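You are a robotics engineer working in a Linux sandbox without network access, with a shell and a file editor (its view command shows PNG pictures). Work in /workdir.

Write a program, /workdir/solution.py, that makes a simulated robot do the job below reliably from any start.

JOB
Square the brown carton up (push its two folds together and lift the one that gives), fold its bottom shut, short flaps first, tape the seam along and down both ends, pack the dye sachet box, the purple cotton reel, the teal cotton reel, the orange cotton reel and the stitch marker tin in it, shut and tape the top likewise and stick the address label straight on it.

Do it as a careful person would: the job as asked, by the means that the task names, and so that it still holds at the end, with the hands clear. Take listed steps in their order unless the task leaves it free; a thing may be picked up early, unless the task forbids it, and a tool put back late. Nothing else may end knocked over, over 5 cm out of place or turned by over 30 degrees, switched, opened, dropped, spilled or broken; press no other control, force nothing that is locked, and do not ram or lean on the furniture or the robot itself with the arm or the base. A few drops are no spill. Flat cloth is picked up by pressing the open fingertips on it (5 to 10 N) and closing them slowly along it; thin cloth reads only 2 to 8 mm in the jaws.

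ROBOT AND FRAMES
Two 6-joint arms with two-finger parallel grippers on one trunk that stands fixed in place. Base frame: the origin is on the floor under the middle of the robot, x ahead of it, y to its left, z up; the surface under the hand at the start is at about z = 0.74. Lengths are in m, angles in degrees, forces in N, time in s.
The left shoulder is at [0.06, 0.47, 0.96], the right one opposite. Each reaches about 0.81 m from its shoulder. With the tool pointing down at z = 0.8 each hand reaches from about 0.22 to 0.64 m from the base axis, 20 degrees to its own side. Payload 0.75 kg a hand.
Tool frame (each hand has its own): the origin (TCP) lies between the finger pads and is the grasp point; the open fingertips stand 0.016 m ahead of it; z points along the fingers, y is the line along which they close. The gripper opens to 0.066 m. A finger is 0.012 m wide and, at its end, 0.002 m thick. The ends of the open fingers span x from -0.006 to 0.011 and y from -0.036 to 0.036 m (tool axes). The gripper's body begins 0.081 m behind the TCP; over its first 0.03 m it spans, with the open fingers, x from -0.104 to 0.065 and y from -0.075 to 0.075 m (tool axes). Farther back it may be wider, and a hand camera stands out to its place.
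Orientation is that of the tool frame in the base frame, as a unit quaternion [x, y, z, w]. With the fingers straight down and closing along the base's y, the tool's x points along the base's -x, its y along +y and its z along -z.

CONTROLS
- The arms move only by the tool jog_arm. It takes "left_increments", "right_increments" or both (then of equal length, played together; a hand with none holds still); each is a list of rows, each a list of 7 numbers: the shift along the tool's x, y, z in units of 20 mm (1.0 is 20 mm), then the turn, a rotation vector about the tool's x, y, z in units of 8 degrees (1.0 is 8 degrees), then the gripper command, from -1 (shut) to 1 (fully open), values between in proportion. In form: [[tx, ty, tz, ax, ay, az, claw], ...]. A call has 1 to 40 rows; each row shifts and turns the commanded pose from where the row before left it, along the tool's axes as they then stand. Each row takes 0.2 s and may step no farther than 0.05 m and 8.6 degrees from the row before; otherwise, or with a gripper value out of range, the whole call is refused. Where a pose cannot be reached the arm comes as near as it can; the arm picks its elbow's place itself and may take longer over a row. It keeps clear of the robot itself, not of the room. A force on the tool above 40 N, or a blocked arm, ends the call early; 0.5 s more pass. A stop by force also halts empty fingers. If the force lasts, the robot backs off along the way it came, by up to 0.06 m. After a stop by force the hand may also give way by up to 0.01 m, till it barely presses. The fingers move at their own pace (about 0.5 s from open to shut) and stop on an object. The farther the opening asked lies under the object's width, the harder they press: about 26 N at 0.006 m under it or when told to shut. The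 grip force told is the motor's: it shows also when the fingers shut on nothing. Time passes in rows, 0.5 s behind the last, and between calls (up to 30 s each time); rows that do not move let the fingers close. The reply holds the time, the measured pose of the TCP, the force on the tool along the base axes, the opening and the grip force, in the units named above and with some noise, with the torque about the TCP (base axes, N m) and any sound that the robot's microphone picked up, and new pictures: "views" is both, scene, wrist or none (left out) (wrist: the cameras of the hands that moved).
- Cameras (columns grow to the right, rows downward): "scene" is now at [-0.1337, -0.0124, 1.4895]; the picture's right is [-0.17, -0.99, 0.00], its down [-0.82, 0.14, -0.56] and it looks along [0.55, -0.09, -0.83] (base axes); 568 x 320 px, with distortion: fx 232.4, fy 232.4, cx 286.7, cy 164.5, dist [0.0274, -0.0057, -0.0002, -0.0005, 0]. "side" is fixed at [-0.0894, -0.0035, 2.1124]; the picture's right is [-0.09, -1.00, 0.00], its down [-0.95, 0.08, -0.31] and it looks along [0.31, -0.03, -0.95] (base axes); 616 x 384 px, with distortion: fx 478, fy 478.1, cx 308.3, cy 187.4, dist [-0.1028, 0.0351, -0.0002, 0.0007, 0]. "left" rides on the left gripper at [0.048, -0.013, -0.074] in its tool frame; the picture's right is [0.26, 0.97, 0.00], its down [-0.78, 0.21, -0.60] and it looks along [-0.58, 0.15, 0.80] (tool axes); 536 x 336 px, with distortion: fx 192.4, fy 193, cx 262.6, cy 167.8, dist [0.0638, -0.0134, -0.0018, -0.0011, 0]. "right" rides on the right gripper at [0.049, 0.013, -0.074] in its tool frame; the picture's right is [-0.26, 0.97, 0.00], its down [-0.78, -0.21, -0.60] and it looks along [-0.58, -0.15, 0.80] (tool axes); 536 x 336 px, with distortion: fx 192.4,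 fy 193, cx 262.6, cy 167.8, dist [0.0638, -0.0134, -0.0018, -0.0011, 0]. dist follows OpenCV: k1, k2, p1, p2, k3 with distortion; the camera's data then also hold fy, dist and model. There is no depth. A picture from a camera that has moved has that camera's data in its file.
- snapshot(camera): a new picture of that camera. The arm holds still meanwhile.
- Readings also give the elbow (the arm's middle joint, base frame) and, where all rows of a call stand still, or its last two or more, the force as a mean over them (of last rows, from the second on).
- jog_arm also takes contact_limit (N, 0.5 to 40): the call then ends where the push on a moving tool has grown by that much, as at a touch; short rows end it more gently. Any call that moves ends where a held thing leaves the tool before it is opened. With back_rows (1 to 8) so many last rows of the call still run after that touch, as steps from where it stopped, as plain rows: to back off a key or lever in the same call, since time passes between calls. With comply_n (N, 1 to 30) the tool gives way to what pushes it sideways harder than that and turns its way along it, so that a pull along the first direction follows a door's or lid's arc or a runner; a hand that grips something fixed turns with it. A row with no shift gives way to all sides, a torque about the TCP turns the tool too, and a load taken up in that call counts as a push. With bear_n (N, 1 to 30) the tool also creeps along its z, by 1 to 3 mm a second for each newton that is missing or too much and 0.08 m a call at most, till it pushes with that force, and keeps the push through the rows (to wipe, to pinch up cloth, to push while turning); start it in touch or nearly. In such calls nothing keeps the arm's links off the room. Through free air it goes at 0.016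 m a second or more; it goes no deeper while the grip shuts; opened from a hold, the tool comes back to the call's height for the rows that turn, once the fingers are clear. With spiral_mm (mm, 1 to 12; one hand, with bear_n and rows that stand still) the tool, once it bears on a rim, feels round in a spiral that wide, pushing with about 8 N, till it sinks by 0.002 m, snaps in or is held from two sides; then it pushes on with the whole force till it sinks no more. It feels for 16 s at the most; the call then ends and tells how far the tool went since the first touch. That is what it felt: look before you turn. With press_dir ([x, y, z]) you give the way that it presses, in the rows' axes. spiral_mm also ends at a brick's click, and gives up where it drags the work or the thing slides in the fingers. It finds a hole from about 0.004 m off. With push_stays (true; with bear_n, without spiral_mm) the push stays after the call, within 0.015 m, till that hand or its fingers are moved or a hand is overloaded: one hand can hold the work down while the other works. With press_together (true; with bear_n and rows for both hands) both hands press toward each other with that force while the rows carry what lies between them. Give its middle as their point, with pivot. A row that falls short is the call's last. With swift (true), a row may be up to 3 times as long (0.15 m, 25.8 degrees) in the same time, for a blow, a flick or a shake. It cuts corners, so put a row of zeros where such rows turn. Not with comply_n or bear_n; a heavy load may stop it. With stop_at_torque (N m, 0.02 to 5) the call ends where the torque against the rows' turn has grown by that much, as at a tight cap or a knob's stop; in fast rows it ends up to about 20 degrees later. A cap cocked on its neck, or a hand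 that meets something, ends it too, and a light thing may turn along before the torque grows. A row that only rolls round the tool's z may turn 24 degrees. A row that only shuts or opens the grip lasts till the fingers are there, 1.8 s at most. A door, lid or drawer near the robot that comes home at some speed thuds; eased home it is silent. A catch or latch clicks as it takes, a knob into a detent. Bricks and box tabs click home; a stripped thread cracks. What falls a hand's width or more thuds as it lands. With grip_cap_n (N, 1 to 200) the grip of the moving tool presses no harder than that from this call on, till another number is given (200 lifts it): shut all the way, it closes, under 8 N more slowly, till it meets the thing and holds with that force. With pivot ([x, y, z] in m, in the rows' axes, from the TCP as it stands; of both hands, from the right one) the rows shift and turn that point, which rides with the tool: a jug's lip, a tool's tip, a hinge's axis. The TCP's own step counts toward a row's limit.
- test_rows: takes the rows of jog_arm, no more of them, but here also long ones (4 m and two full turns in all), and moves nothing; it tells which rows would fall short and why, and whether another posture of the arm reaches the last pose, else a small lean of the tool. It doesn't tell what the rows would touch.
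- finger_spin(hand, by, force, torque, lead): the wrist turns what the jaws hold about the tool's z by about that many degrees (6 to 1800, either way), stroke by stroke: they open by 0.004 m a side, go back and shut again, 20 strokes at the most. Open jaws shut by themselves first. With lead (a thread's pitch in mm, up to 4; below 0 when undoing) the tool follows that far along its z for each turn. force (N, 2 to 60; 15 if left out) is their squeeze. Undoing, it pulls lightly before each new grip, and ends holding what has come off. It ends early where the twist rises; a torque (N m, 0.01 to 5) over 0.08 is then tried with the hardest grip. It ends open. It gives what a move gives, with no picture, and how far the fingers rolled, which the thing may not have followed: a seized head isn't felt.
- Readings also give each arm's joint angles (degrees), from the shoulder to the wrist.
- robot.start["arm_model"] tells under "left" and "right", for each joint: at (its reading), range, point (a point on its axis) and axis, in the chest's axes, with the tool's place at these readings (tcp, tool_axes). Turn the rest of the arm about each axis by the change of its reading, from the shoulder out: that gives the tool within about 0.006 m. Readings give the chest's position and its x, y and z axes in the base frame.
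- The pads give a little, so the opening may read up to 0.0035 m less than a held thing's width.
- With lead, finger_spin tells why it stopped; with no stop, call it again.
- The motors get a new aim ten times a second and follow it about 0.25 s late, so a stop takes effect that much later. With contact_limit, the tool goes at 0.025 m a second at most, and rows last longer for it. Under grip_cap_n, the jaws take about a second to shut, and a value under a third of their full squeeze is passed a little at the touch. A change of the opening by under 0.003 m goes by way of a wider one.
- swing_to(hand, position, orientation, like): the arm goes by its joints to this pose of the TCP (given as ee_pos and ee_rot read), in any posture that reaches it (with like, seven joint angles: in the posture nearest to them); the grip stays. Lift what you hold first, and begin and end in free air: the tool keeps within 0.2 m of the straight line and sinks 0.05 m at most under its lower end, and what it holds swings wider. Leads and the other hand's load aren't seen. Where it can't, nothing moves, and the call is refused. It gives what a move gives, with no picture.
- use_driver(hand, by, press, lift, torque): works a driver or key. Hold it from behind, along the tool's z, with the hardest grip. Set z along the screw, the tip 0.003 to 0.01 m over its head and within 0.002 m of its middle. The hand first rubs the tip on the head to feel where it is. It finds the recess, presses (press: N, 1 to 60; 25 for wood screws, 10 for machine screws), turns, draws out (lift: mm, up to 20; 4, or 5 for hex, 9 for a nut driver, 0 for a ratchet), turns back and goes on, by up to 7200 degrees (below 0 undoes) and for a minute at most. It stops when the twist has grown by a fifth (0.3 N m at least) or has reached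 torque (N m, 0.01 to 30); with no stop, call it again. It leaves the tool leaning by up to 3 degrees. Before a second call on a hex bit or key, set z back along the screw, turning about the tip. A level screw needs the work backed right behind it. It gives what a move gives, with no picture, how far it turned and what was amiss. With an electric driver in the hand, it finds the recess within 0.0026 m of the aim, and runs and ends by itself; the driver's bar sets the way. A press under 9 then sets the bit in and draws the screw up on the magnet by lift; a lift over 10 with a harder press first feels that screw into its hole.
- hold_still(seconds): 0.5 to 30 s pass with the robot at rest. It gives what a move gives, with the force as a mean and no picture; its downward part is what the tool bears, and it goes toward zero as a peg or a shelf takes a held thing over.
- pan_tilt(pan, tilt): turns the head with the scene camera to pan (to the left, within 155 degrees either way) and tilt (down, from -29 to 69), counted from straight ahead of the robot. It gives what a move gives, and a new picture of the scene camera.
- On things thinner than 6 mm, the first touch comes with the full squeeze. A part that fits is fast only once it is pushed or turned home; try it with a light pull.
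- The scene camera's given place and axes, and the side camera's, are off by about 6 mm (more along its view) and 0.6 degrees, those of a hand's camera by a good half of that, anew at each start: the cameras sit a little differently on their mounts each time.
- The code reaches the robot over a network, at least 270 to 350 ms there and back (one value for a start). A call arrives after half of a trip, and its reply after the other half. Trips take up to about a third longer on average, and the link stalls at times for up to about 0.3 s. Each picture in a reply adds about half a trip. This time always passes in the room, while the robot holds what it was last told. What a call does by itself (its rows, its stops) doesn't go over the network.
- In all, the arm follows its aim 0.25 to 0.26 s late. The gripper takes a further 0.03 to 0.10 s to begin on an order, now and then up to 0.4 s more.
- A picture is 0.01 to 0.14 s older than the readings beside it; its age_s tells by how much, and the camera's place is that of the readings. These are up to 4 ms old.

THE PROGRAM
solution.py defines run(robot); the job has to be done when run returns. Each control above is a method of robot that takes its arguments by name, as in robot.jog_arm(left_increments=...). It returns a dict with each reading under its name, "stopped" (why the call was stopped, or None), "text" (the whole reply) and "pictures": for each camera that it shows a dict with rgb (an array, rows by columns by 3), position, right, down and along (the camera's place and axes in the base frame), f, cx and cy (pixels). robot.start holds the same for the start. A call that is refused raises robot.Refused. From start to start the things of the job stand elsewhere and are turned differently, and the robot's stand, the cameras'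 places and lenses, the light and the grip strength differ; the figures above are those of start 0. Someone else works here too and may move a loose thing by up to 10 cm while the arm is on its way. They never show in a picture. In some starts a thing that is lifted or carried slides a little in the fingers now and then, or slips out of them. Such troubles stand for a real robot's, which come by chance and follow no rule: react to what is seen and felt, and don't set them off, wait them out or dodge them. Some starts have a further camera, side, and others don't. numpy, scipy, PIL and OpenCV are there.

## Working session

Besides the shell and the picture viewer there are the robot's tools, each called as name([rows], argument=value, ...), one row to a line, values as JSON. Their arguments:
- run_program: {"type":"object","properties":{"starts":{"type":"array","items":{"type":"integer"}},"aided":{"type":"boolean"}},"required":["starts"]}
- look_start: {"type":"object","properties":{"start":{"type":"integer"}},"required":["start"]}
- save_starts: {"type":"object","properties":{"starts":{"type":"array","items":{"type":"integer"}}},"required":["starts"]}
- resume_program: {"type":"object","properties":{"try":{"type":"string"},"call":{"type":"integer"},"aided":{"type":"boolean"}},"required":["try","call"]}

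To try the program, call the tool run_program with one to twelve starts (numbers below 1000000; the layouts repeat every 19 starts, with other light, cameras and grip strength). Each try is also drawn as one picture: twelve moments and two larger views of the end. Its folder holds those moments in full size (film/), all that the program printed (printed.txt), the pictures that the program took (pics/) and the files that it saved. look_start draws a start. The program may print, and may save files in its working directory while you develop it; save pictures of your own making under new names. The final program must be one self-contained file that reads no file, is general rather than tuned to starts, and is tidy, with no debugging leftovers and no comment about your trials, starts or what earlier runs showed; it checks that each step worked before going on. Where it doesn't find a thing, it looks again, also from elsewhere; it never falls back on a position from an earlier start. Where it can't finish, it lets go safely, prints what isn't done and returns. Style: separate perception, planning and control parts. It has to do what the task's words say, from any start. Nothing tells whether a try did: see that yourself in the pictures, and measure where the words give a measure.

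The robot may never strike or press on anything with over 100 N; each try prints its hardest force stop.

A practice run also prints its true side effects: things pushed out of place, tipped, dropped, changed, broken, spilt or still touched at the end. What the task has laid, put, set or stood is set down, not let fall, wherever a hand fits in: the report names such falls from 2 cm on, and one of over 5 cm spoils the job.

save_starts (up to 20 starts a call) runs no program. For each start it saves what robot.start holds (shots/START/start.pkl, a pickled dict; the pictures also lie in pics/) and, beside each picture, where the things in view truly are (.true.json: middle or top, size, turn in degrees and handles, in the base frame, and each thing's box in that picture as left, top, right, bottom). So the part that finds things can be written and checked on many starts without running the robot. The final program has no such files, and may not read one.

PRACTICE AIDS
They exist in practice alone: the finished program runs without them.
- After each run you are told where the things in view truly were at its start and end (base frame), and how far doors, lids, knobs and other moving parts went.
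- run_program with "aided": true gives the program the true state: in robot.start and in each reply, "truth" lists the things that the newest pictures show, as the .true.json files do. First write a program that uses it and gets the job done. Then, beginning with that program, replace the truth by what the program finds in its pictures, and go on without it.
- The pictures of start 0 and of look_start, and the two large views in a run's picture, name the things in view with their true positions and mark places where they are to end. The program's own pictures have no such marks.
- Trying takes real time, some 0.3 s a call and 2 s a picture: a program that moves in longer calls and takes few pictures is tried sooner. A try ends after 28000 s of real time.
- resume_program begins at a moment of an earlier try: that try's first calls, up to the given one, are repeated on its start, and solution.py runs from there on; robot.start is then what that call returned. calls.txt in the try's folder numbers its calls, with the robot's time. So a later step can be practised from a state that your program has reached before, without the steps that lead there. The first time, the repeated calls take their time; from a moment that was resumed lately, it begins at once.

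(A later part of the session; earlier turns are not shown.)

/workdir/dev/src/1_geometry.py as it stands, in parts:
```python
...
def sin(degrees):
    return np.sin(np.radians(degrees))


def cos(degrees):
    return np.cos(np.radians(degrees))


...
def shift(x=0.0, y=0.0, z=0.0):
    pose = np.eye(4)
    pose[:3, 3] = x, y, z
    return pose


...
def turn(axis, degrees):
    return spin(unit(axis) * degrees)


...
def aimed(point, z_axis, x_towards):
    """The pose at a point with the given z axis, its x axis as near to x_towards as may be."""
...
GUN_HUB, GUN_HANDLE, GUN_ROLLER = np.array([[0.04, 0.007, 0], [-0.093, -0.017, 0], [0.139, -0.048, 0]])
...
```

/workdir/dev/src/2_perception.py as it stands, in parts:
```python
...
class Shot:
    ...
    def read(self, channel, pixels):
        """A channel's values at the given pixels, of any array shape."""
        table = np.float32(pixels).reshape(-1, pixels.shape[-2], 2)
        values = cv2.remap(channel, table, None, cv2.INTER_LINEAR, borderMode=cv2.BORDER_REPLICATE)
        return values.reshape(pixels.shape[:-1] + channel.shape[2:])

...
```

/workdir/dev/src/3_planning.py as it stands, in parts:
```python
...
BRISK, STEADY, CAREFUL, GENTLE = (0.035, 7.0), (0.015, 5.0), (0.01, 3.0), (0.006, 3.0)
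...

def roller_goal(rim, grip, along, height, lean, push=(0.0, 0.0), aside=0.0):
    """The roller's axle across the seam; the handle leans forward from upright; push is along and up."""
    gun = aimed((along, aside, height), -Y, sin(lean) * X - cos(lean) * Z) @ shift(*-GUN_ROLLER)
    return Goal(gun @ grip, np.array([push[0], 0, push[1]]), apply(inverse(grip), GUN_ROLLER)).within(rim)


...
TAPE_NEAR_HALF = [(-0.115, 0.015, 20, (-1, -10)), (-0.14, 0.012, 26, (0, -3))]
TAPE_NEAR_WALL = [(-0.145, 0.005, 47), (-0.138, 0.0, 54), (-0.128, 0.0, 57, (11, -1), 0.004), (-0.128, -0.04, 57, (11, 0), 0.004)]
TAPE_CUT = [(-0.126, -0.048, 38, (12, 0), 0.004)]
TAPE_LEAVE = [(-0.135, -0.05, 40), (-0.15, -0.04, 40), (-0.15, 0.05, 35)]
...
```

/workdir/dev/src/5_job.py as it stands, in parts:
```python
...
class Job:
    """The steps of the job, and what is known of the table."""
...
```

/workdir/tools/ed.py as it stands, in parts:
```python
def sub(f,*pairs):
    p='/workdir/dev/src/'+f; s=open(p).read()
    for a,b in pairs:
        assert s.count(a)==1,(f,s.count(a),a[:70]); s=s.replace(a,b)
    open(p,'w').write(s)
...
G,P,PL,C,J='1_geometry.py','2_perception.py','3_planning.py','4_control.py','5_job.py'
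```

```bash
cd /workdir; grep -v "lane\|confirm in" runs/102_start18/log.txt | cut -c1-200 | head -90
```

```text
== 14 tape the top (call 376)
    tape gun ([0.383, -0.553], 15) 0.57
380 t858 take_gun:2469 jog_ | r [ 0.335 -0.584  0.811] e[ 0 -1  0] r0.5
    tape gun ([0.385, -0.554], 13) 0.41
382 t862 take_gun:2473 jog_ | r [ 0.336 -0.584  0.775] e[ 2  0 -1] r0.8
383 t863 take_gun:2475 jog_ | r [ 0.335 -0.583  0.756] e[1 0 0] r0.9
384 t864 take_gun:2475 jog_ | r [ 0.335 -0.582  0.756] e[ 0  1 -1] r0.9
385 t865 take_gun:2475 jog_ | r [ 0.335 -0.583  0.757] e[1 0 1] r1.2
      touch r -0.0
386 t866 take_gun:2476 jog_ | r [ 0.335 -0.583  0.761] e[0 0 0] r0.7
387 t868 take:2240 jog_ | r [ 0.334 -0.584  0.761] e[0 0 0] r0.4 o0.0217
388 t873 take:2246 jog_ | r [ 0.333 -0.584  0.93 ] e[-1 -1 -1] r0.6 o0.0217
      before in 0.994 around 0.04
392 t885 lay_tape:2536 jog_ | l [ 0.277 -0.018  0.919] e[-3 -4  0] r0.3
393 t888 lay_tape:2537 jog_ | l [ 0.276 -0.015  0.86 ] e[-4 -2  1] r0.1 F[-3  5 22] T0.46
394 t891 roll:2519 jog_ | r [ 0.478 -0.193  1.006] e[-3  0  4] r0.8 o0.0217
   >> roller [142  -5 -38] believed [143   0 -31] lean -2 []
      gun fit [-0.0012  0.0001 -0.0058  0.1031  1.4968  0.047 ] [43, 32] 0.8133333333333334
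398 t896 roll:2519 jog_ | r [ 0.465 -0.17   1.039] e[-12  12   3] r1.8 F[  6  -2 -12] T0.90 o0.0227
    TEXT heard: rip, snap, rip, snap, rip, rip
   >> roller [127  -2  -9] believed [106   0   4] lean 1 ['rip', 'snap', 'rip', 'snap', 'rip', 'rip']
400 t906 roll:2519 jog_ | r [ 0.335 -0.049  1.062] e[-2  0  7] r2.0 F[-2 -8  5] T0.35 o0.0217
    TEXT heard: rip, rip, rip
   >> roller [ 9 -4 15] believed [ 3  2 22] lean 17 ['rip', 'rip', 'rip']
402 t908 lay_tape:2544 jog_ | l [ 0.264 -0.002  0.921] e[-2 -2  1] r0.4
404 t922 lay_tape:2546 jog_ | l [ 0.382 -0.017  0.86 ] e[-3 -3  1] r0.8 F[10 -8 24] T0.30
405 t928 roll:2519 jog_ | r [0.202 0.071 1.046] e[-7 -2  1] r0.6 F[  0 -16  -8] T0.49 o0.0217
    TEXT heard: rip, rip, rip
   >> roller [-141   -9    6] believed [-145   -5   12] lean 26 ['rip', 'rip', 'rip']
407 t933 roll:2519 jog_ | r [0.152 0.119 1.01 ] e[-7 -1  5] r1.3 o0.0217
   >> roller [-144   -5    6] believed [-151   -2    8] lean 47 []
      TH [-270.    8.  166.] [-292.   -5.  188.] [-212.   -5.  136.] 90 [ 17. -13.  -6.]
409 t935 roll:2519 jog_ | r [0.144 0.124 0.988] e[-7 -1  5] r1.2 o0.0217
   >> roller [-135   -9   -1] believed [-141   -4    3] lean 53 []
      TH [-279.    6.  144.] [-303.   -6.  164.] [-217.   -7.  121.] 90 [ 19. -12.  -6.]
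411 t937 roll:2519 jog_ | r [0.175 0.119 0.982] e[18 -6  7] r2.2 F[-3 -1 -2] T1.18 o0.0240
    TEXT heard: rip
   >> roller [-130  -20  -19] believed [-108    7    5] lean 47 ['rip']
      TH [-254.   24.  138.] [-277.   18.  160.] [-199.   -2.  110.] 90 [-1. -3. -2.]
413 t939 roll:2519 jog_ | r [0.175 0.121 0.972] e[19 -5  6] r2.0 F[-5  7 -2] T1.01 o0.0239
   >> roller [-129  -23  -26] believed [-107    8   -3] lean 48 []
      TH [-255.   25.  128.] [-280.   20.  149.] [-200.   -2.  101.] 90 [-9.  2. -2.]
415 t940 roll:2519 jog_ | r [0.175 0.122 0.969] e[19 -5 13] r2.0 F[-4  6  2] T0.84 o0.0239
    TEXT heard: snap
   >> roller [-131  -23  -29] believed [-106   11   -4] lean 48 ['snap']
      TH [-256.   27.  125.] [-281.   22.  146.] [-202.   -2.   98.] 90 [-7.  2.  2.]
417 t942 roll:2519 jog_ | r [0.175 0.123 0.956] e[19 -5 10] r2.3 F[-4  5 -1] T0.63 o0.0239
   >> roller [-131  -25  -40] believed [-107   11  -15] lean 49 []
      TH [-257.   27.  112.] [-282.   23.  133.] [-203.   -2.   86.] 90 [-6.  1. -1.]
419 t944 roll:2519 jog_ | r [0.175 0.123 0.943] e[19 -6  6] r2.1 F[-5  7  0] T0.81 o0.0239
   >> roller [-130  -24  -53] believed [-106   11  -29] lean 49 []
      TH [-257.   27.   99.] [-282.   22.  120.] [-203.   -2.   73.] 90 [-8.  1.  0.]
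421 t947 roll:2519 jog_ | r [0.205 0.087 0.98 ] e[11 -5 11] r2.6 F[-6 22 -3] T0.70 o0.0240
   >> roller [-138  -27  -50] believed [-107    9  -33] lean 30 []
423 t952 roll:2519 jog_ | r [0.175 0.097 1.077] e[-6 -3  5] r1.1 o0.0222
   >> roller [-161   -4   43] believed [-153   -2   55] lean 30 []
426 t959 lay_tape:2552 jog_ | l [0.405 0.007 0.912] e[-1 -1  3] r0.7
428 t970 set_down:2252 jog_ | r [ 0.333 -0.584  0.775] e[ 3 -1  2] r1.1 o0.0218
429 t971 set_down:2254 jog_ | r [ 0.331 -0.583  0.761] e[1 0 0] r0.7 o0.0217
430 t974 set_down:2257 jog_ | r [ 0.332 -0.583  0.761] e[1 0 0] r0.7
431 t977 put_back:2264 jog_ | r [ 0.368 -0.572  0.911] e[0 1 0] r1.0
    tape gun ([0.385, -0.55], 15) 0.58
433 t980 look_at:2227 jog_ | l [0.407 0.007 0.92 ] e[ 1 -1 11] r1.2 | r [ 0.37  -0.573  0.913] e[1 0 2] r1.0
   carton [ 0.3429 -0.0747  0.792 ] -43.1 91.6 [90. 90. 90. 90.]
438 t990 look_at:2227 jog_ | l [0.297 0.068 0.947] e[-2 -2  2] r0.6 | r [ 0.294 -0.212  0.951] e[-3  0  2] r0.6
   tape [0.33 1.   1.  ]
EXC Failure the tape does not run along the seam and down both ends @ tape:2527
```

```bash
cd /workdir; cat tools/tapes.py; python3 tools/tapes.py 083 091 101 | cut -c1-220; grep -n "GUN_\|HANGING\|ROLL" dev/src/1_geometry.py dev/src/2_perception.py | head -40
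```

```text
import sys,glob,re
for d in sorted(sum((glob.glob(f'/workdir/runs/{p}*') for p in sys.argv[1:]),[])):
    L=open(d+'/log.txt').read().split('\n'); step=None; cur=[]
    for i,l in enumerate(L):
        if l.startswith('== '): step=l.split()[1]
        if 'gun fit' in l: cur=[]; fit=re.findall(r'-?\d+\.\d+',l); fit='fit %3.0f %3.0f %4.1f'%(float(fit[0])*1000,float(fit[2])*1000,float(fit[4])) if len(fit)>5 else ''
        if ' roll:' in l and 'jog_' in l: e=re.search(r'e\[(.*?)\] r([\d.]+)',l); last=e and ' '.join('%3s'%x for x in e.group(1).split())+' r%4s'%e.group(2)
        if '>>' in l:
            m=re.search(r'roller \[(.*?)\] believed \[(.*?)\] lean (-?\d+) (.*)',l)
            cur.append((last+' '+(' '.join('%4s'%x for x in m.group(1).split())+' L%3s'%m.group(3) if m else ' '*19),l.count('rip'),'snap' in l))
        if l.startswith('   tape [') and len(cur)>=5:
            print(d.split('/')[-1].replace('start','').ljust(8),step.rjust(2),fit,'|',cur[3][0],cur[3][1],'S'*cur[3][2],'|',cur[4][0],cur[4][1],'S'*cur[4][2],'|',l[8:]); cur=[]
083_11    5 fit  -3  -2 -0.5 |  13  -2   5 r 0.9 -129    0  -52 L 52 2  |  10  -2   6 r 1.9 -133   -3  -53 L 33 0 S | [1. 1. 1.]
083_11   15 fit  -2  -2 -3.3 |   8   0   1 r 0.8 -130  -11  -55 L 51 2 S |   5   0   4 r 2.6 -134   -6  -53 L 34 1 S | [1. 1. 1.]
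083_12    5 fit  -2  -2  1.8 |  12  -3   4 r 1.1 -130   -4  -55 L 51 1  |   9  -1   8 r 2.6 -133   -4  -53 L 33 0 S | [1. 1. 1.]
083_12   15 fit  -4  -2  1.2 |  16  -4   0 r 1.6 -132  -23  -55 L 51 1  |  12  -3   7 r 2.7 -136  -26  -50 L 33 0 S | [0.4 1.  1. ]
083_12   15 fit  -1  -4  3.0 |  14  -3   0 r 1.5 -127  -10  -53 L 53 0  |  10  -3   3 r 3.0 -128  -12  -52 L 35 1 S | [0.4 1.  1. ]
083_12   15 fit  -1  -1  0.3 |   9  -3   0 r 1.5 -128  -13  -55 L 53 3 S |   9  -3   9 r 3.1 -130  -13  -52 L 34 1 S | [1. 1. 1.]
083_14    5 fit  -1   0 -1.1 |   8  -1   3 r 1.0 -130    0  -47 L 54 2  |  12  -3   6 r 1.4 -132   -2  -51 L 33 0 S | [1. 1. 1.]
083_14   15 fit  -0   0 -0.8 |   5  -2   3 r 0.8 -128    0  -45 L 55 2  |   6  -3   5 r 2.2 -131    1  -51 L 34 1 S | [1. 1. 1.]
083_16    5 fit  -2 -12 -0.0 |  10  -2   1 r 1.0 -129   -4  -54 L 52 2  |  10  -1   6 r 1.8 -130   -1  -53 L 34 0 S | [1. 1. 1.]
083_5     5 fit  -3  -2 -2.2 |  15  -1   2 r 1.3 -136   -1  -57 L 50 1  |  12   0   8 r 2.4 -138    1  -52 L 32 0 S | [1. 1. 1.]
083_5    15 fit  -3  -3 -1.0 |  12  -1  -3 r 1.2 -134    4  -58 L 51 2 S |   6   0   4 r 3.2 -137    2  -53 L 34 1 S | [1. 1. 1.]
083_8     5 fit  -3  -2  0.2 |  13  -5   3 r 1.3 -129  -11  -52 L 51 2  |  11  -4   6 r 2.6 -132   -9  -52 L 32 0 S | [1. 1. 1.]
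083_8    15 fit  -2  -1 -0.8 |  10  -3  -2 r 1.5 -129   -4  -56 L 51 2 S |   6  -3   5 r 2.7 -131   -2  -52 L 34 0 S | [1. 1. 1.]
091_16    4 fit  -3   2 -1.8 |  16  -5   7 r 1.5 -128    5  -46 L 52 2  |  12  -4   4 r 1.9 -131    5  -52 L 33 0 S | [1. 1. 1.]
091_16   14 fit  -6   2 -2.4 |  13  -2   2 r 1.2 -129    5  -52 L 52 3 S |   8  -1   4 r 2.1 -131    2  -52 L 34 1 S | [0.97 1.   1.  ]
091_17    4 fit  -2   0 -1.1 |  17  -4   1 r 1.6 -130   -2  -57 L 51 2  |  12  -4   8 r 2.1 -133    0  -52 L 33 0 S | [1. 1. 1.]
091_17   14 fit  -2   2 -2.5 |  14  -3   0 r 1.6 -131   -1  -52 L 52 3 S |   9  -2   4 r 2.0 -134    1  -52 L 34 0 S | [1. 1. 1.]
091_18    4 fit  -1  -6  0.7 |  14  -6  12 r 1.6 -129   -2  -49 L 49 2  |   9  -5  11 r 2.3 -135   -4  -51 L 31 0 S | [1. 1. 1.]
091_18   14 fit  -2  -6  1.5 |  18  -6   6 r 2.3 -129  -27  -52 L 49 1 S |  10  -5  11 r 2.9 -137  -27  -50 L 31 0  | [0.33 1.   1.  ]
091_18   14 fit  -2  -5  1.1 | -11   5  29 r 7.3 -122    0    8 L 64 0  |  -5   4  50 r 7.3 -120    0    8 L 42 0  | [1. 1. 1.]
091_21    4 fit  -2 134  0.1 |  16  -3   3 r 1.3 -121    4  -58 L 50 2  |  10  -1  10 r 3.7 -125    3  -51 L 33 0 S | [1. 1. 1.]
091_21   14 fit  -4  -3 10.1 |  20  -4   1 r 2.1 -124  -13  -60 L 49 3 S |   9  -2   8 r 3.8 -129  -11  -51 L 32 1 S | [1. 1. 1.]
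091_3     4 fit  -7 116  0.1 |  19  -3   3 r 2.1 -129   -1  -54 L 51 2  |  15  -4   8 r 3.1 -136   -1  -52 L 31 0 S | [1. 1. 1.]
091_3    14 fit  -7  -1 -1.4 |  17  -1   2 r 2.1 -133    2  -60 L 50 2 S |  11   1   8 r 2.8 -141    5  -56 L 31 0 S | [1. 1. 1.]
091_4     4 fit  -5  -3 -1.3 |  23  -7   9 r 2.0 -111    4  -39 L 52 1  |  18  -6   8 r 2.3 -113    4  -43 L 34 0 S | [1. 1. 1.]
091_9     4 fit  -4  -5  1.0 |  13  -3   1 r 1.4 -125    1  -64 L 49 1  |   6  -2  10 r 3.1 -130    3  -56 L 32 0 S | [1. 1. 1.]
091_9    14 fit  -4  -5  1.0 |  19  -6  -1 r 2.4 -128  -27  -62 L 49 1  |  10  -4   8 r 3.2 -132  -26  -51 L 32 0 S | [1. 1. 1.]
101_108   4 fit  -7  -3 -1.5 |  14  -4   3 r 1.2 -130   -5  -49 L 51 1  |  10  -4   4 r 1.8 -133   -6  -49 L 33 0 S | [1. 1. 1.]
101_108  14 fit  -6  -2 -1.5 |  16  -7  -1 r 2.1 -130  -16  -50 L 52 3 S |   9  -6   4 r 1.9 -132  -15  -46 L 34 0 S | [1. 1. 1.]
101_114   4 fit  -2  62  0.0 |  14  -2   1 r 1.6 -123    6  -55 L 51 2  |   9  -1   6 r 2.1 -125    6  -52 L 33 0 S | [1. 1. 1.]
101_114  14 fit  -3  -2 -0.6 |  13  -3  -1 r 1.5 -123    2  -54 L 51 3 S |   6  -2   3 r 2.4 -126    4  -51 L 34 0 S | [1. 1. 1.]
101_119   4 fit  -3   2 -4.4 |  13  -3   1 r 1.3 -136   -6  -59 L 50 1  |  13  -2   8 r 2.7 -138    0  -52 L 33 0 S | [1. 1. 1.]
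101_120   4 fit  -3  75  0.0 |  -6   2  24 r 6.9 -113   -2    6 L 64 0  |  17  -5   6 r 2.8 -117    1  -46 L 34 1 S | [1. 1. 1.]
101_120  14 fit  -4  44  0.0 |  12  -5   1 r 1.0 -124    0  -54 L 51 3 S |   6  -3   4 r 2.6 -127    0  -53 L 33 1 S | [1. 1. 1.]
101_99    4 fit  -0  -6 -2.2 |  -5   4  24 r 6.7 -115   -4    7 L 62 0  |  21  -7   3 r 3.1 -122  -13  -48 L 30 1 S | [1. 1. 1.]
101_99   14 fit  -0  -5 -2.4 |  -8   8  24 r 6.9 -122   -4    7 L 62 0  |  11   0  21 r 4.3 -122  -17  -21 L 35 0 S | [0.03 1.   1.  ]
101_99   14 fit   0  -4 -2.8 |  -6   9  22 r 7.3 -118   -5    9 L 64 0  |  11   0  19 r 4.5 -119  -20  -22 L 36 0 S | [0. 1. 1.]
101_99   14 fit   1  -4 -3.1 |  -8   7  21 r 7.6 -117   -4    9 L 64 0  |  11  -1  20 r 4.6 -117  -20  -23 L 36 1 S | [0.33 1.   0.97]
101_99   14 fit   0  -3 -2.8 |  -7   8  20 r 7.5 -119   -8    7 L 64 0  |  10  -1  17 r 4.7 -121  -26  -23 L 36 0 S | [0.33 1.   1.  ]
101_99   14 fit  -0  -7 -1.2 |  -7   8  20 r 8.0 -117   -5    8 L 64 0  |  12  -1  15 r 5.0 -115  -33  -21 L 38 0 S | [0.33 1.   1.  ]
101_99   14 fit  -2  77 -0.0 |  20  -7  -3 r 3.5 -125  -32  -51 L 49 1  |  16  -6   2 r 2.9 -131  -30  -49 L 30 0 S | [0.33 1.   1.  ]
dev/src/1_geometry.py:224:GUN_SIZE = (0.31, 0.125, 0.058)
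dev/src/1_geometry.py:225:GUN_HUB, GUN_HANDLE, GUN_ROLLER = np.array([[0.04, 0.007, 0], [-0.093, -0.017, 0], [0.139, -0.048, 0]])
dev/src/1_geometry.py:226:ROLL_RADIUS, ROLLER_RADIUS = 0.055, 0.015
dev/src/1_geometry.py:287:    box = block(place, ITEMS.get(name, GUN_SIZE))
dev/src/1_geometry.py:297:    roll = [Box(gun @ shift(*GUN_HUB) @ turn(Z, angle), np.array([ROLL_RADIUS, 0.0147, 0.024])) for angle in range(0, 180, 30)]
dev/src/1_geometry.py:298:    return roll + [Box(gun @ shift(*GUN_HANDLE), np.array([0.062, 0.0115, 0.016]))]
dev/src/2_perception.py:201:    "tape gun": [Patch(TABLE + 0.055, {"red": 0.4, "orange": -0.3, "table": -0.3}, 0.038, centre=GUN_HUB[:2]),
dev/src/2_perception.py:202:                 Patch(TABLE + 0.055, {"orange": 0.3, "red": -0.3, "table": -0.3}, ROLL_RADIUS, 0.039, centre=GUN_HUB[:2]),
dev/src/2_perception.py:203:                 Patch(TABLE + 0.03, {"red": 0.4, "table": -0.4}, 0, half=(0.06, 0.0115), centre=GUN_HANDLE[:2]),
dev/src/2_perception.py:204:                 Patch(TABLE + 0.03, {"red": -0.3}, 0.02, 0, (0.06, 0.0115), GUN_HANDLE[:2])],
dev/src/2_perception.py:253:    return pose @ shift(z=GUN_SIZE[2]) @ turn(X, 180) if upturned else pose, score
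```

```bash
cd /workdir; cat tools/mk.py; cat tools/ed.py; python3 - <<'E'
exec(open('tools/ed.py').read())
sub(PL,("TAPE_NEAR_WALL = [(-0.145, 0.005, 47), (-0.138, 0.0, 54), (-0.128, 0.0, 57, (11, -1), 0.004), (-0.128, -0.04, 57, (11, 0), 0.004)]",
"TAPE_NEAR_WALL = [(-0.145, 0.003, 47), (-0.14, -0.012, 56), (-0.128, -0.012, 58, (8, -1), 0.005), (-0.128, -0.044, 58, (8, 0), 0.005)]"))
E
cat > dev/x_wall.py <<'E'
_roll = Job.roll
def _r(self, stages, pace=GENTLE):
    if stages is not TAPE_NEAR_WALL: return _roll(self, stages, pace)
    for st in stages[1:]:
        _roll(self, stages[:2] if st is stages[1] else [st], pace)
Job.roll = _r
E
python3 tools/mk.py from=091_start18:14 extra=dev/x_wall.py stop=15 tries=1
```

```text
# mk.py [final] [stop=N] [watch=scene|both] [from=RUN:STEP] [extra=file] -> solution.py
import sys,glob,pickle,base64,py_compile
o=dict(a.split('=') if '=' in a else (a,1) for a in sys.argv[1:])
src=''.join(open(f).read() for f in sorted(glob.glob('/workdir/dev/src/[1-5]_*.py')))
if 'final' in o: src=''.join(l for l in src.splitlines(True) if '#DEV' not in l)
else:
    st=None
    if 'from' in o:
        r,k=o['from'].split(':'); run=glob.glob(f'/workdir/runs/{r}*')[0]; D=pickle.load(open(run+'/log.pkl','rb')); m=dict(k=99,n=D['log'][-1]['n'],name='end',job=D['job']) if k=='end' else D['marks'][int(k)]
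        st=base64.b64encode(pickle.dumps(m)).decode(); print('resume',run.split('/')[-1],'call',m['n'],'step',m['name'])
    src+=open('/workdir/dev/harness.py').read()+f"\nSTOP={o.get('stop',99)}\nTRIES={o.get('tries',6)}\nWATCH={o.get('watch')!r}\nSTATE={st!r}\n"
    if 'extra' in o: src+=open(o['extra']).read()
open('/workdir/solution.py','w').write(src); py_compile.compile('/workdir/solution.py',doraise=True)
def sub(f,*pairs):
    p='/workdir/dev/src/'+f; s=open(p).read()
    for a,b in pairs:
        assert s.count(a)==1,(f,s.count(a),a[:70]); s=s.replace(a,b)
    open(p,'w').write(s)
def between(f,a,b,new):
    p='/workdir/dev/src/'+f; s=open(p).read(); assert s.count(a)==1,(f,s.count(a),a); i=s.index(a); j=s.index(b,i) if b else len(s)
    open(p,'w').write(s[:i]+new+s[j:])
G,P,PL,C,J='1_geometry.py','2_perception.py','3_planning.py','4_control.py','5_job.py'
resume 091_start18 call 376 step tape the top
```

resume_program(try="091_start18", call=376, aided=true)

```text
start 18: the program ran to its end; ended at 988 s after 58 calls; force stops 0; side effects: none; picture: runs/103_start18/film.png
truly, at the start (base frame, m): brown carton middle [0.314, -0.103, 0.742], turned -99.0 degrees; dye sachet box middle [0.238, 0.268, 0.755], turned -109.0 degrees; brown carton inside top [0.27, -0.096, 0.818], turned -99.0 degrees; purple cotton reel middle [0.237, 0.088, 0.761], turned -87.0 degrees; teal cotton reel middle [0.388, 0.237, 0.761], turned 24.0 degrees; orange cotton reel middle [0.377, 0.098, 0.761], turned 18.0 degrees; stitch marker tin middle [0.265, 0.168, 0.753], turned -7.0 degrees; address label middle [0.526, 0.14, 0.815], turned -89.0 degrees; brown carton left wall middle [0.32, -0.068, 0.748], turned to 2.0 degrees (shut 90.0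, open 0.0); brown carton left top flap middle [0.403, -0.082, 0.748], turned to 0.0 degrees (shut 90.0, open 0.0); brown carton front top flap middle [0.401, -0.117, 0.742], turned to 0.0 degrees (shut 90.0, open 0.0); brown carton left bottom flap middle [0.236, -0.055, 0.748], turned to 0.0 degrees (shut 90.0, open 0.0); brown carton front bottom flap middle [0.226, -0.089, 0.742], turned to 0.0 degrees (shut 90.0, open 0.0); brown carton back wall middle [0.29, -0.251, 0.751], turned to 178.0 degrees (shut 90.0, open 0.0); brown carton back top flap middle [0.377, -0.265, 0.751], turned to 0.0 degrees (shut 90.0, open 0.0); brown carton back bottom flap middle [0.202, -0.236, 0.751], turned to 0.0 degrees (shut 90.0, open 0.0)
truly, at the end (base frame, m): brown carton middle [0.389, -0.015, 0.792], turned -42.0 degrees; dye sachet box middle [0.297, -0.08, 0.761], turned -134.0 degrees; brown carton inside top [0.338, -0.072, 0.748], turned -42.0 degrees; teal cotton reel middle [0.363, -0.084, 0.767], turned 79.0 degrees; orange cotton reel middle [0.358, -0.034, 0.765], turned 159.0 degrees; stitch marker tin middle [0.362, -0.058, 0.8], turned 10.0 degrees; address label middle [0.526, 0.14, 0.815], turned -89.0 degrees; brown carton left wall middle [0.257, 0.001, 0.792], turned to 87.5 degrees (shut 90.0, open 0.0); brown carton right top flap middle [0.394, -0.125, 0.829], turned to 104.7 degrees (shut 90.0, open 0.0); brown carton right wall middle [0.423, -0.149, 0.792], turned to 87.5 degrees (shut 90.0, open 0.0); brown carton left top flap middle [0.286, -0.022, 0.83], turned to 103.9 degrees (shut 90.0, open 0.0); brown carton back top flap middle [0.316, -0.105, 0.843], turned to 90.4 degrees (shut 90.0, open 0.0); brown carton front top flap middle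 [0.364, -0.043, 0.843], turned to 90.7 degrees (shut 90.0, open 0.0); brown carton right bottom flap middle [0.394, -0.125, 0.745], turned to 89.7 degrees (shut 90.0, open 0.0); brown carton back wall middle [0.291, -0.133, 0.792], turned to 92.5 degrees (shut 90.0, open 0.0); leaflet middle [0.624, -0.171, 0.873], turned -96.0 degrees
truly, parts that move: brown carton left wall turns from 90 (shut) to 0 (open) degrees: 2 at the start, 2 to 87.5 on the way, 87.5 at the end; brown carton left top flap turns from 90 (shut) to 0 (open) degrees: 0 at the start, 0 to 104 on the way, 103.9 at the end; brown carton front top flap turns from 90 (shut) to 0 (open) degrees: 0 at the start, 0 to 90.7 on the way, 90.7 at the end; brown carton left bottom flap turns from 90 (shut) to 0 (open) degrees: 0 at the start, 0 to 0 on the way, 0 at the end; brown carton front bottom flap turns from 90 (shut) to 0 (open) degrees: 0 at the start, 0 to 0 on the way, 0 at the end; brown carton back wall turns from 90 (shut) to 0 (open) degrees: 178 at the start, 92.5 to 178 on the way, 92.5 at the end; brown carton back top flap turns from 90 (shut) to 0 (open) degrees: 0 at the start, 0 to 90.7 on the way, 90.4 at the end; brown carton back bottom flap turns from 90 (shut) to 0 (open) degrees: 0 at the start, 0 to 0 on the way, 0 at the end
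```

```bash
cd /workdir; cat > tools/w.sh <<'E'
#!/bin/bash
grep -h "roller\|  tape \[\|EXC\|PRINT\|gun fit" runs/$1*/log.txt | sed 's/believed \[[^]]*\]//' | cut -c1-120
E
chmod +x tools/w.sh; tools/w.sh 103; python3 tools/mk.py from=101_start99:14 extra=dev/x_wall.py stop=15 tries=1
```

```text
   >> roller [141  -6 -39]  lean -2 []
      gun fit [-0.0024  0.0002 -0.0051  0.0955  1.092   0.0582] [46, 34] 0.825
   >> roller [127  -1  -8]  lean 1 ['rip', 'snap', 'rip', 'snap', 'rip', 'rip']
   >> roller [ 6 -4 15]  lean 17 ['rip', 'rip', 'rip']
   >> roller [-141   -9    8]  lean 26 ['rip', 'rip', 'rip']
   >> roller [-132  -12  -12]  lean 55 []
   >> roller [-129  -16  -29]  lean 50 ['rip']
   >> roller [-131  -20  -57]  lean 51 []
   >> roller [-135  -20  -49]  lean 31 ['snap']
   >> roller [-160    0   46]  lean 31 []
   tape [1. 1. 1.]
resume 101_start99 call 406 step tape the top
```

```bash
cd /workdir; python3 - <<'E'
exec(open('tools/ed.py').read())
sub(PL,("TAPE_NEAR_WALL = [(-0.145, 0.003, 47), (-0.14, -0.012, 56), (-0.128, -0.012, 58, (8, -1), 0.005), (-0.128, -0.044, 58, (8, 0), 0.005)]",
"TAPE_NEAR_WALL = [(-0.145, 0.003, 47), (-0.142, -0.012, 56, (0, 0), 0.003, 8), (-0.128, -0.012, 58, (8, -1), 0.003, 8),\n                  (-0.128, -0.044, 58, (8, 0), 0.003, 8)]"),
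("TAPE_CUT = [(-0.126, -0.048, 38, (12, 0), 0.004)]","TAPE_CUT = [(-0.126, -0.048, 38, (12, 0), 0.003, 4)]"),
("push=(0.0, 0.0), aside=0.0):\n    \"\"\"The roller's axle across the seam; the handle leans forward from upright; push is along and up.\"\"\"\n    gun = aimed((along, aside, height), -Y, sin(lean) * X - cos(lean) * Z) @ shift(*-GUN_ROLLER)",
 "push=(0.0, 0.0), aside=0.0, slew=0.0):\n    \"\"\"The roller's axle across the seam; the handle leans forward from upright; push is along and up.\n\n    Slewed, the gun is pushed against the hand's body and cannot swing aside between the fingers.\n    \"\"\"\n    gun = shift(along, aside, height) @ turn(Z, slew) @ aimed((0, 0, 0), -Y, sin(lean) * X - cos(lean) * Z) @ shift(*-GUN_ROLLER)"))
E
python3 tools/mk.py from=091_start18:14 extra=dev/x_wall.py stop=15 tries=1
```

```text
resume 091_start18 call 376 step tape the top
```

resume_program(try="091_start18", call=376, aided=true)

```text
start 18: the program ran to its end; ended at 988 s after 58 calls; force stops 0; side effects: none; picture: runs/104_start18/film.png
truly, at the start (base frame, m): brown carton middle [0.314, -0.103, 0.742], turned -99.0 degrees; dye sachet box middle [0.238, 0.268, 0.755], turned -109.0 degrees; brown carton inside top [0.27, -0.096, 0.818], turned -99.0 degrees; purple cotton reel middle [0.237, 0.088, 0.761], turned -87.0 degrees; teal cotton reel middle [0.388, 0.237, 0.761], turned 24.0 degrees; orange cotton reel middle [0.377, 0.098, 0.761], turned 18.0 degrees; stitch marker tin middle [0.265, 0.168, 0.753], turned -7.0 degrees; address label middle [0.526, 0.14, 0.815], turned -89.0 degrees; brown carton left wall middle [0.32, -0.068, 0.748], turned to 2.0 degrees (shut 90.0, open 0.0); brown carton left top flap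 middle [0.403, -0.082, 0.748], turned to 0.0 degrees (shut 90.0, open 0.0); brown carton front top flap middle [0.401, -0.117, 0.742], turned to 0.0 degrees (shut 90.0, open 0.0); brown carton left bottom flap middle [0.236, -0.055, 0.748], turned to 0.0 degrees (shut 90.0, open 0.0); brown carton front bottom flap middle [0.226, -0.089, 0.742], turned to 0.0 degrees (shut 90.0, open 0.0); brown carton back wall middle [0.29, -0.251, 0.751], turned to 178.0 degrees (shut 90.0, open 0.0); brown carton back top flap middle [0.377, -0.265, 0.751], turned to 0.0 degrees (shut 90.0, open 0.0); brown carton back bottom flap middle [0.202, -0.236, 0.751], turned to 0.0 degrees (shut 90.0, open 0.0)
truly, at the end (base frame, m): brown carton middle [0.389, -0.015, 0.792], turned -42.0 degrees; dye sachet box middle [0.297, -0.08, 0.761], turned -134.0 degrees; brown carton inside top [0.338, -0.072, 0.748], turned -42.0 degrees; teal cotton reel middle [0.363, -0.084, 0.767], turned 79.0 degrees; orange cotton reel middle [0.358, -0.034, 0.765], turned 159.0 degrees; stitch marker tin middle [0.362, -0.058, 0.8], turned 9.0 degrees; address label middle [0.526, 0.14, 0.815], turned -89.0 degrees; brown carton left wall middle [0.257, 0.001, 0.792], turned to 87.5 degrees (shut 90.0, open 0.0); brown carton right top flap middle [0.394, -0.125, 0.829], turned to 104.7 degrees (shut 90.0, open 0.0); brown carton right wall middle [0.423, -0.149, 0.792], turned to 87.5 degrees (shut 90.0, open 0.0); brown carton left top flap middle [0.286, -0.022, 0.83], turned to 103.8 degrees (shut 90.0, open 0.0); brown carton back top flap middle [0.316, -0.104, 0.843], turned to 90.4 degrees (shut 90.0, open 0.0); brown carton right bottom flap middle [0.393, -0.124, 0.745], turned to 89.7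 degrees (shut 90.0, open 0.0); brown carton front top flap middle [0.364, -0.043, 0.843], turned to 90.7 degrees (shut 90.0, open 0.0); brown carton back wall middle [0.291, -0.133, 0.792], turned to 92.5 degrees (shut 90.0, open 0.0); leaflet middle [0.624, -0.171, 0.873], turned -96.0 degrees
truly, parts that move: brown carton left wall turns from 90 (shut) to 0 (open) degrees: 2 at the start, 2 to 87.5 on the way, 87.5 at the end; brown carton left top flap turns from 90 (shut) to 0 (open) degrees: 0 at the start, 0 to 103.9 on the way, 103.8 at the end; brown carton front top flap turns from 90 (shut) to 0 (open) degrees: 0 at the start, 0 to 90.7 on the way, 90.7 at the end; brown carton left bottom flap turns from 90 (shut) to 0 (open) degrees: 0 at the start, 0 to 0 on the way, 0 at the end; brown carton front bottom flap turns from 90 (shut) to 0 (open) degrees: 0 at the start, 0 to 0 on the way, 0 at the end; brown carton back wall turns from 90 (shut) to 0 (open) degrees: 178 at the start, 92.5 to 178 on the way, 92.5 at the end; brown carton back top flap turns from 90 (shut) to 0 (open) degrees: 0 at the start, 0 to 90.7 on the way, 90.4 at the end; brown carton back bottom flap turns from 90 (shut) to 0 (open) degrees: 0 at the start, 0 to 0 on the way, 0 at the end
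```

```bash
cd /workdir; tools/w.sh 104; python3 tools/mk.py from=101_start99:14 extra=dev/x_wall.py stop=15 tries=1
```

```text
   >> roller [141  -5 -39]  lean -2 []
      gun fit [-0.002   0.0002 -0.0052  0.0998  1.1655  0.0581] [44, 33] 0.8311688311688312
   >> roller [127  -2  -8]  lean 1 ['rip', 'snap', 'rip', 'snap', 'rip', 'rip']
   >> roller [ 7 -4 15]  lean 17 ['rip', 'rip', 'rip', 'rip']
   >> roller [-140  -12    7]  lean 26 ['rip', 'rip', 'rip']
   >> roller [-142   -2   -5]  lean 55 []
   >> roller [-128   -9  -22]  lean 53 ['rip']
   >> roller [-127   -7  -55]  lean 53 ['rip', 'snap', 'rip']
   >> roller [-132   -7  -52]  lean 33 ['snap']
   >> roller [-162    0   44]  lean 30 []
   tape [1. 1. 1.]
resume 101_start99 call 406 step tape the top
```

resume_program(try="101_start99", call=406, aided=true)

```text
start 99: the program ran to its end; ended at 1109 s after 60 calls; force stops 0; side effects: none; picture: runs/105_start99/film.png
truly, at the start (base frame, m): brown carton middle [0.337, -0.215, 0.742], turned -73.0 degrees; dye sachet box middle [0.397, 0.239, 0.755], turned -101.0 degrees; brown carton inside top [0.294, -0.227, 0.818], turned -73.0 degrees; purple cotton reel middle [0.323, -0.002, 0.761], turned -87.0 degrees; teal cotton reel middle [0.276, 0.072, 0.761], turned -81.0 degrees; orange cotton reel middle [0.405, 0.013, 0.761], turned -78.0 degrees; stitch marker tin middle [0.485, 0.241, 0.753], turned 11.0 degrees; address label middle [0.497, 0.077, 0.815], turned -97.0 degrees; brown carton left wall middle [0.327, -0.181, 0.748], turned to 2.0 degrees (shut 90.0, open 0.0); brown carton left top flap middle [0.408, -0.157, 0.748], turned to 0.0 degrees (shut 90.0, open 0.0); brown carton left bottom flap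 middle [0.245, -0.205, 0.748], turned to 0.0 degrees (shut 90.0, open 0.0); brown carton front top flap middle [0.422, -0.189, 0.742], turned to 0.0 degrees (shut 90.0, open 0.0); brown carton front bottom flap middle [0.251, -0.24, 0.742], turned to 0.0 degrees (shut 90.0, open 0.0); brown carton back wall middle [0.379, -0.358, 0.751], turned to 178.0 degrees (shut 90.0, open 0.0); brown carton back top flap middle [0.465, -0.333, 0.751], turned to 0.0 degrees (shut 90.0, open 0.0); brown carton back bottom flap middle [0.294, -0.384, 0.751], turned to 0.0 degrees (shut 90.0, open 0.0)
truly, at the end (base frame, m): brown carton middle [0.399, -0.043, 0.792], turned -34.0 degrees; dye sachet box middle [0.315, -0.12, 0.761], turned -128.0 degrees; brown carton inside top [0.356, -0.106, 0.748], turned -34.0 degrees; purple cotton reel middle [0.35, -0.16, 0.767], turned -121.0 degrees; teal cotton reel middle [0.383, -0.11, 0.767], turned -54.0 degrees; orange cotton reel middle [0.367, -0.053, 0.767], turned -20.0 degrees; stitch marker tin middle [0.375, -0.079, 0.801], turned 97.0 degrees; address label middle [0.497, 0.077, 0.815], turned -97.0 degrees; brown carton left wall middle [0.266, -0.046, 0.792], turned to 87.5 degrees (shut 90.0, open 0.0); brown carton left top flap middle [0.298, -0.065, 0.83], turned to 104.2 degrees (shut 90.0, open 0.0); brown carton right top flap middle [0.42, -0.152, 0.83], turned to 103.8 degrees (shut 90.0, open 0.0); brown carton right wall middle [0.451, -0.171, 0.792], turned to 87.5 degrees (shut 90.0, open 0.0); brown carton left bottom flap middle [0.299, -0.066, 0.745], turned to 89.7 degrees (shut 90.0, open 0.0); brown carton back top flap middle [0.34, -0.142, 0.843], turned to 90.4 degrees (shut 90.0, open 0.0);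 brown carton front top flap middle [0.378, -0.075, 0.843], turned to 90.7 degrees (shut 90.0, open 0.0); brown carton back wall middle [0.318, -0.174, 0.792], turned to 92.5 degrees (shut 90.0, open 0.0)
truly, parts that move: brown carton left wall turns from 90 (shut) to 0 (open) degrees: 2 at the start, 2 to 135 on the way, 87.5 at the end; brown carton left top flap turns from 90 (shut) to 0 (open) degrees: 0 at the start, 0 to 172 on the way, 104.2 at the end; brown carton left bottom flap turns from 90 (shut) to 0 (open) degrees: 0 at the start, 0 to 172 on the way, 89.7 at the end; brown carton front top flap turns from 90 (shut) to 0 (open) degrees: 0 at the start, -67.6 to 90.7 on the way, 90.7 at the end; brown carton front bottom flap turns from 90 (shut) to 0 (open) degrees: 0 at the start, 0 to 90.7 on the way, 90 at the end; brown carton back wall turns from 90 (shut) to 0 (open) degrees: 178 at the start, 45 to 178 on the way, 92.5 at the end; brown carton back top flap turns from 90 (shut) to 0 (open) degrees: 0 at the start, -75.7 to 90.7 on the way, 90.4 at the end; brown carton back bottom flap turns from 90 (shut) to 0 (open) degrees: 0 at the start, 0 to 90.7 on the way, 90 at the end
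```

```bash
cd /workdir; tools/w.sh 105
```

```text
   >> roller [144   0 -31]  lean -2 []
      gun fit [ 0.      0.0001 -0.0047  0.0768 -2.6797 -0.0103] [59, 36] 0.8631578947368421
   >> roller [129   0   2]  lean 1 ['rip', 'rip']
   >> roller [ 0 -9 14]  lean 14 ['rip', 'rip', 'rip', 'rip']
   >> roller [-138   -8   13]  lean 25 ['rip', 'rip', 'rip']
   >> roller [-138    0   -5]  lean 55 []
   >> roller [-125   -1  -23]  lean 51 []
   >> roller [-124    0  -53]  lean 51 ['rip', 'snap', 'rip']
   >> roller [-127   -1  -50]  lean 32 ['snap']
   >> roller [-167   -7   46]  lean 27 []
   tape [1. 1. 1.]
```

```bash
cd /workdir; grep -v "lane\|confirm in\|TEXT heard\|>> roller\|before in\|None 0\|snap" runs/101_start115/log.txt | cut -c1-230 | head -70; grep -n "def unfolding" -B12 -A50 dev/src/3_planning.py
```

```text
== 0 look round (call 0)
    leaflet ([0.554, -0.14], -1) 0.86
    address label ([0.483, 0.227], -5) 0.90
    tape gun ([0.361, -0.391], 20) 0.74
    purple cotton reel ([0.281, 0.146], 0) 0.90
    teal cotton reel ([0.255, 0.363], 0) 0.86
    orange cotton reel ([0.368, 0.133], 0) 0.87
    dye sachet box ([0.367, 0.309], -85) 0.67
    stitch marker tin ([0.274, 0.242], 0) 0.91
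   stations (array([ 0.3134, -0.0457]), -99) (array([0.325, 0.04 ]), -90) (array([0.31, 0.  ]), -90) (array([ 0.335, -0.105]), -39) (array([ 0.355, -0.105]), -33)
== 1 square the carton and stand it on its top (call 43)
   pick dye sachet box 0 3.3 left
46 t114 pick:2272 jog_ | l [0.368 0.311 0.879] e[1 2 1] r0.1
    dye sachet box ([0.369, 0.311], -85) 0.81
48 t116 pick:2280 jog_ | l [0.37  0.312 0.813] e[1 1 0] r0.2
    dye sachet box ([0.368, 0.311], -88) 0.78
50 t118 pick:2283 jog_ | l [0.369 0.313 0.811] e[ 0  2 -2] r0.3 o0.0562
51 t121 pick:2284 jog_ | l [0.371 0.313 0.768] e[2 1 0] r0.3 o0.0562
52 t122 take:2238 jog_ | l [0.371 0.313 0.767] e[ 2  1 -1] r0.2 o0.0385
53 t125 take:2244 jog_ | l [0.37  0.313 0.828] e[1 1 0] r0.2 o0.0385
55 t130 set_down:2250 jog_ | l [0.396 0.329 0.78 ] e[ 1 -1  0] r0.4 o0.0385
56 t131 set_down:2252 jog_ | l [0.395 0.33  0.768] e[0 0 0] r0.3 o0.0385
57 t134 set_down:2255 jog_ | l [0.395 0.33  0.768] e[0 0 0] r0.4 o0.0554
58 t136 put_back:2262 jog_ | l [0.396 0.329 0.878] e[ 1 -1  0] r0.6 o0.0554
    dye sachet box ([0.397, 0.328], -48) 0.89
   pick purple cotton reel 0 4 left
62 t142 pick:2272 jog_ | l [0.279 0.148 0.889] e[-2  2 -1] r0.3
    purple cotton reel ([0.281, 0.147], 0) 0.96
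64 t145 pick:2280 jog_ | l [0.28  0.148 0.825] e[-1  0  0] r0.4
    purple cotton reel ([0.281, 0.148], 0) 0.86
66 t147 pick:2283 jog_ | l [0.28  0.148 0.824] e[-1  0 -1] r0.4
67 t149 pick:2284 jog_ | l [0.281 0.147 0.78 ] e[0 0 0] r0.3
68 t151 take:2238 jog_ | l [0.28  0.147 0.779] e[-1  0 -1] r0.4 o0.0475
69 t153 take:2244 jog_ | l [0.281 0.147 0.841] e[0 0 1] r0.5 o0.0475
71 t160 set_down:2250 jog_ | l [0.5   0.346 0.792] e[0 1 0] r0.3 o0.0475
72 t162 set_down:2252 jog_ | l [0.5   0.347 0.78 ] e[0 2 0] r0.4 o0.0475
73 t164 set_down:2255 jog_ | l [0.5   0.347 0.78 ] e[0 2 0] r0.5
74 t167 put_back:2262 jog_ | l [0.501 0.346 0.892] e[1 1 2] r0.4
    purple cotton reel ([0.5, 0.347], 0) 0.94
   pick orange cotton reel 0 4 left
78 t172 pick:2272 jog_ | l [0.367 0.134 0.894] e[-1  0  4] r0.9
    orange cotton reel ([0.368, 0.133], 0) 0.90
80 t175 pick:2280 jog_ | l [0.367 0.133 0.825] e[-1  0  0] r0.4
    orange cotton reel ([0.368, 0.133], 0) 0.85
82 t177 pick:2283 jog_ | l [0.367 0.133 0.825] e[-1  0  0] r0.4
83 t179 pick:2284 jog_ | l [0.368 0.132 0.78 ] e[ 0 -1  0] r0.4
84 t181 take:2238 jog_ | l [0.367 0.133 0.779] e[-1  0 -1] r0.3 o0.0475
85 t183 take:2244 jog_ | l [0.367 0.132 0.841] e[-1 -1  1] r0.3 o0.0475
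87 t188 set_down:2250 jog_ | l [0.335 0.42  0.792] e[0 0 0] r0.3 o0.0475
88 t190 set_down:2252 jog_ | l [0.335 0.42  0.78 ] e[0 0 0] r0.3 o0.0475
89 t193 set_down:2255 jog_ | l [0.335 0.42  0.78 ] e[0 0 0] r0.2
90 t195 put_back:2262 jog_ | l [0.335 0.421 0.889] e[ 0  1 -1] r0.3
    orange cotton reel ([0.335, 0.42], 0) 0.91
   pick stitch marker tin 0 4 left
94 t200 pick:2272 jog_ | l [0.274 0.24  0.875] e[ 0 -2 -1] r0.2
    stitch marker tin ([0.274, 0.242], 0) 0.88
96 t203 pick:2280 jog_ | l [0.274 0.241 0.811] e[ 0 -2  0] r0.3
    stitch marker tin ([0.274, 0.242], 0) 0.77
98 t204 pick:2283 jog_ | l [0.274 0.241 0.81 ] e[ 0 -1 -1] r0.3
99 t207 pick:2284 jog_ | l [0.274 0.24  0.766] e[ 0 -2  0] r0.5
100 t209 take:2238 jog_ | l [0.274 0.241 0.766] e[ 0 -2  0] r0.4 o0.0472
101 t211 take:2244 jog_ | l [0.274 0.241 0.824] e[ 0 -1 -2] r0.3 o0.0472
103 t218 set_down:2250 jog_ | l [0.59  0.347 0.779] e[0 2 1] r0.4 o0.0472
104 t219 set_down:2252 jog_ | l [0.589 0.347 0.765] e[-1  2 -1] r0.4 o0.0472
105 t222 set_down:2255 jog_ | l [0.589 0.347 0.765] e[-1  2 -1] r0.4
106 t224 put_back:2262 jog_ | l [0.591 0.346 0.878] e[1 1 2] r0.5
    stitch marker tin ([0.589, 0.347], 0) 0.88
108 t226 look_at:2225 jog_ | l [0.591 0.346 0.879] e[1 1 3] r0.6 | r [ 0.301 -0.58   1.066] e[1 0 6] r1.3
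   carton [ 0.3015 -0.1185  0.7455] -99.1 1.9 [0. 0. 0. 0.]
115 t245 approach:2086 jog_ | r [ 0.315 -0.156  0.839] e[0 2 1] r0.7 o0.0000
237-                 1: pivot + 2 * (HALF_WIDTH - CARD) * (sin(skew - raised) * Z + cos(skew - raised) * X)}
238-        if end > 0:
239-            tilt, above = np.interp(skew, (50, 135), (14, 25)), np.interp(skew, (20, 50), (-0.003, -0.005))
240-        else:
241-            above = np.interp(tilt, (45, 85), (0, 0.005))
242-        point = folds[end] + end * gap * X + (lift + above) * Z
243-        point[2] = max(point[2], FINGER_WIDTH * sin(tilt) + lift) - FINGER_WIDTH / 2
244-        weight = (2 + 0.2 * force) * Z * (end < 0 and raised == 0 and gap <= 0)
245-        return edge_goal(point, -end * X, tilt, force * unit(folds[-end] - folds[end]) - weight).within(bed)
246-    return both(goal_at, stages)
247-
248-
249:def unfolding(skew):
250-    """The stages that come down beside the folds, touch the table, squeeze, and open the tube from a skew.
251-
252-    Card springs back, so they go well beyond square.
253-    """
254-    tilt = np.interp(skew, (20, 35, 50, 85), (14, 20, 30, 45))
255-    bend = [(10, 0, 14, 12, -0.002), (10, 0, 14, 19, -0.002), (20, 0, 14, 14), (35, 0, 20, 9), (50, 0, 30, 6),
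256-            (75, 8, 50, 4), (100, 26, 75, 3), (130, 43, 90, 3), (139, 47, 90, 2)]
257-    return ([(0, 0, tilt, 0, 0.015, lift) for lift in (0.06, 0.009)], [(0, 0, tilt, 0, 0.015)],
258-            [(skew, 0, tilt, 0, 0.012), (skew, 0, tilt, 0, -0.003), (skew, 0, tilt, np.interp(skew, (20, 75), (12, 4)), -0.003)],
259-            [stage for stage in bend if stage[0] > skew + 5])
260-
261-
262-FOLD_LEAVE = [(115, 24, 75, 2), (98, 4, 52, 1), (85, 0, 45, 0, 0.012, 0.01), (85, 0, 45, 0, 0.03, 0.06)]
263-
264-
265-def wall_goals(stages, slack=0.0):
266-    """Presses the half-open fingertips on the middles of both short walls, which are felt to lie slack farther in.
267-
268-    A stage gives the frame in the tube's middle, the hands' tilt in it, their squeeze and their gap.
269-    """
270-    def goal_at(end, frame, tilt, force, gap=0.0):
271-        return replace(edge_goal(end * (HALF_LENGTH + gap - slack) * X, -end * X, tilt, -end * force * X), opening=0.036).within(frame)
272-    return both(goal_at, stages)
273-
274-
275-def turning_over(start, goal, tilts, roll, force):
276-    """Takes the tube by its short walls, rolls it in the air and sets it down.
277-
278-    Start and goal are the frames of the grip, with the hands' tilts in them. Returns the stages
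279-    of five parts: approach, squeeze, lift and roll, lower, let go.
280-    """
281-    unrolled = shift(*np.array([0.34, goal[1, 3], 0.98]) - origin(goal)) @ goal @ turn(X, roll)
282-    approach = [(shift(z=0.05) @ start, tilts[0], 0, 0.03), (start, tilts[0], 0, 0.015)]
283-    squeeze = [(start, tilts[0], 0), (start, tilts[0], force), (shift(z=0.02) @ start, tilts[0], force)]
284-    lifted = shift(z=0.1) @ start
285-    carry = [(frame, tilts[0], force) for frame in [lifted] + between(lifted, unrolled, 6)]
286-    carry += [(unrolled @ turn(X, -angle), 90, force) for angle in np.linspace(0, roll, 7)]
287-    lower = [(shift(z=height) @ goal, tilts[1], force) for height in (0.07, 0.015)]
288-    release = [(goal, tilts[1], force), (goal, tilts[1], 0), (goal, tilts[1], 0, 0.03), (shift(z=0.06) @ goal, tilts[1], 0, 0.045)]
289-    return approach, squeeze, carry, lower, release
290-
291-
292-def standing_up(lying, standing):
293-    """The open tube shears easily, so it is squeezed lightly, and along a line that tends to square it."""
294-    grip = turn(X, -90) @ turn(Y, (lying.skew - 90) / 8)
295-    return turning_over(lying.pose @ grip, standing.pose @ grip, (65, 90), 90, 6)
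296-
297-
298-def turning_upright(bottom_up, upright):
299-    return turning_over(bottom_up.pose @ shift(z=-0.012), upright.pose @ shift(z=0.012) @ turn(X, 180), (50, 130), 180, 12)
```

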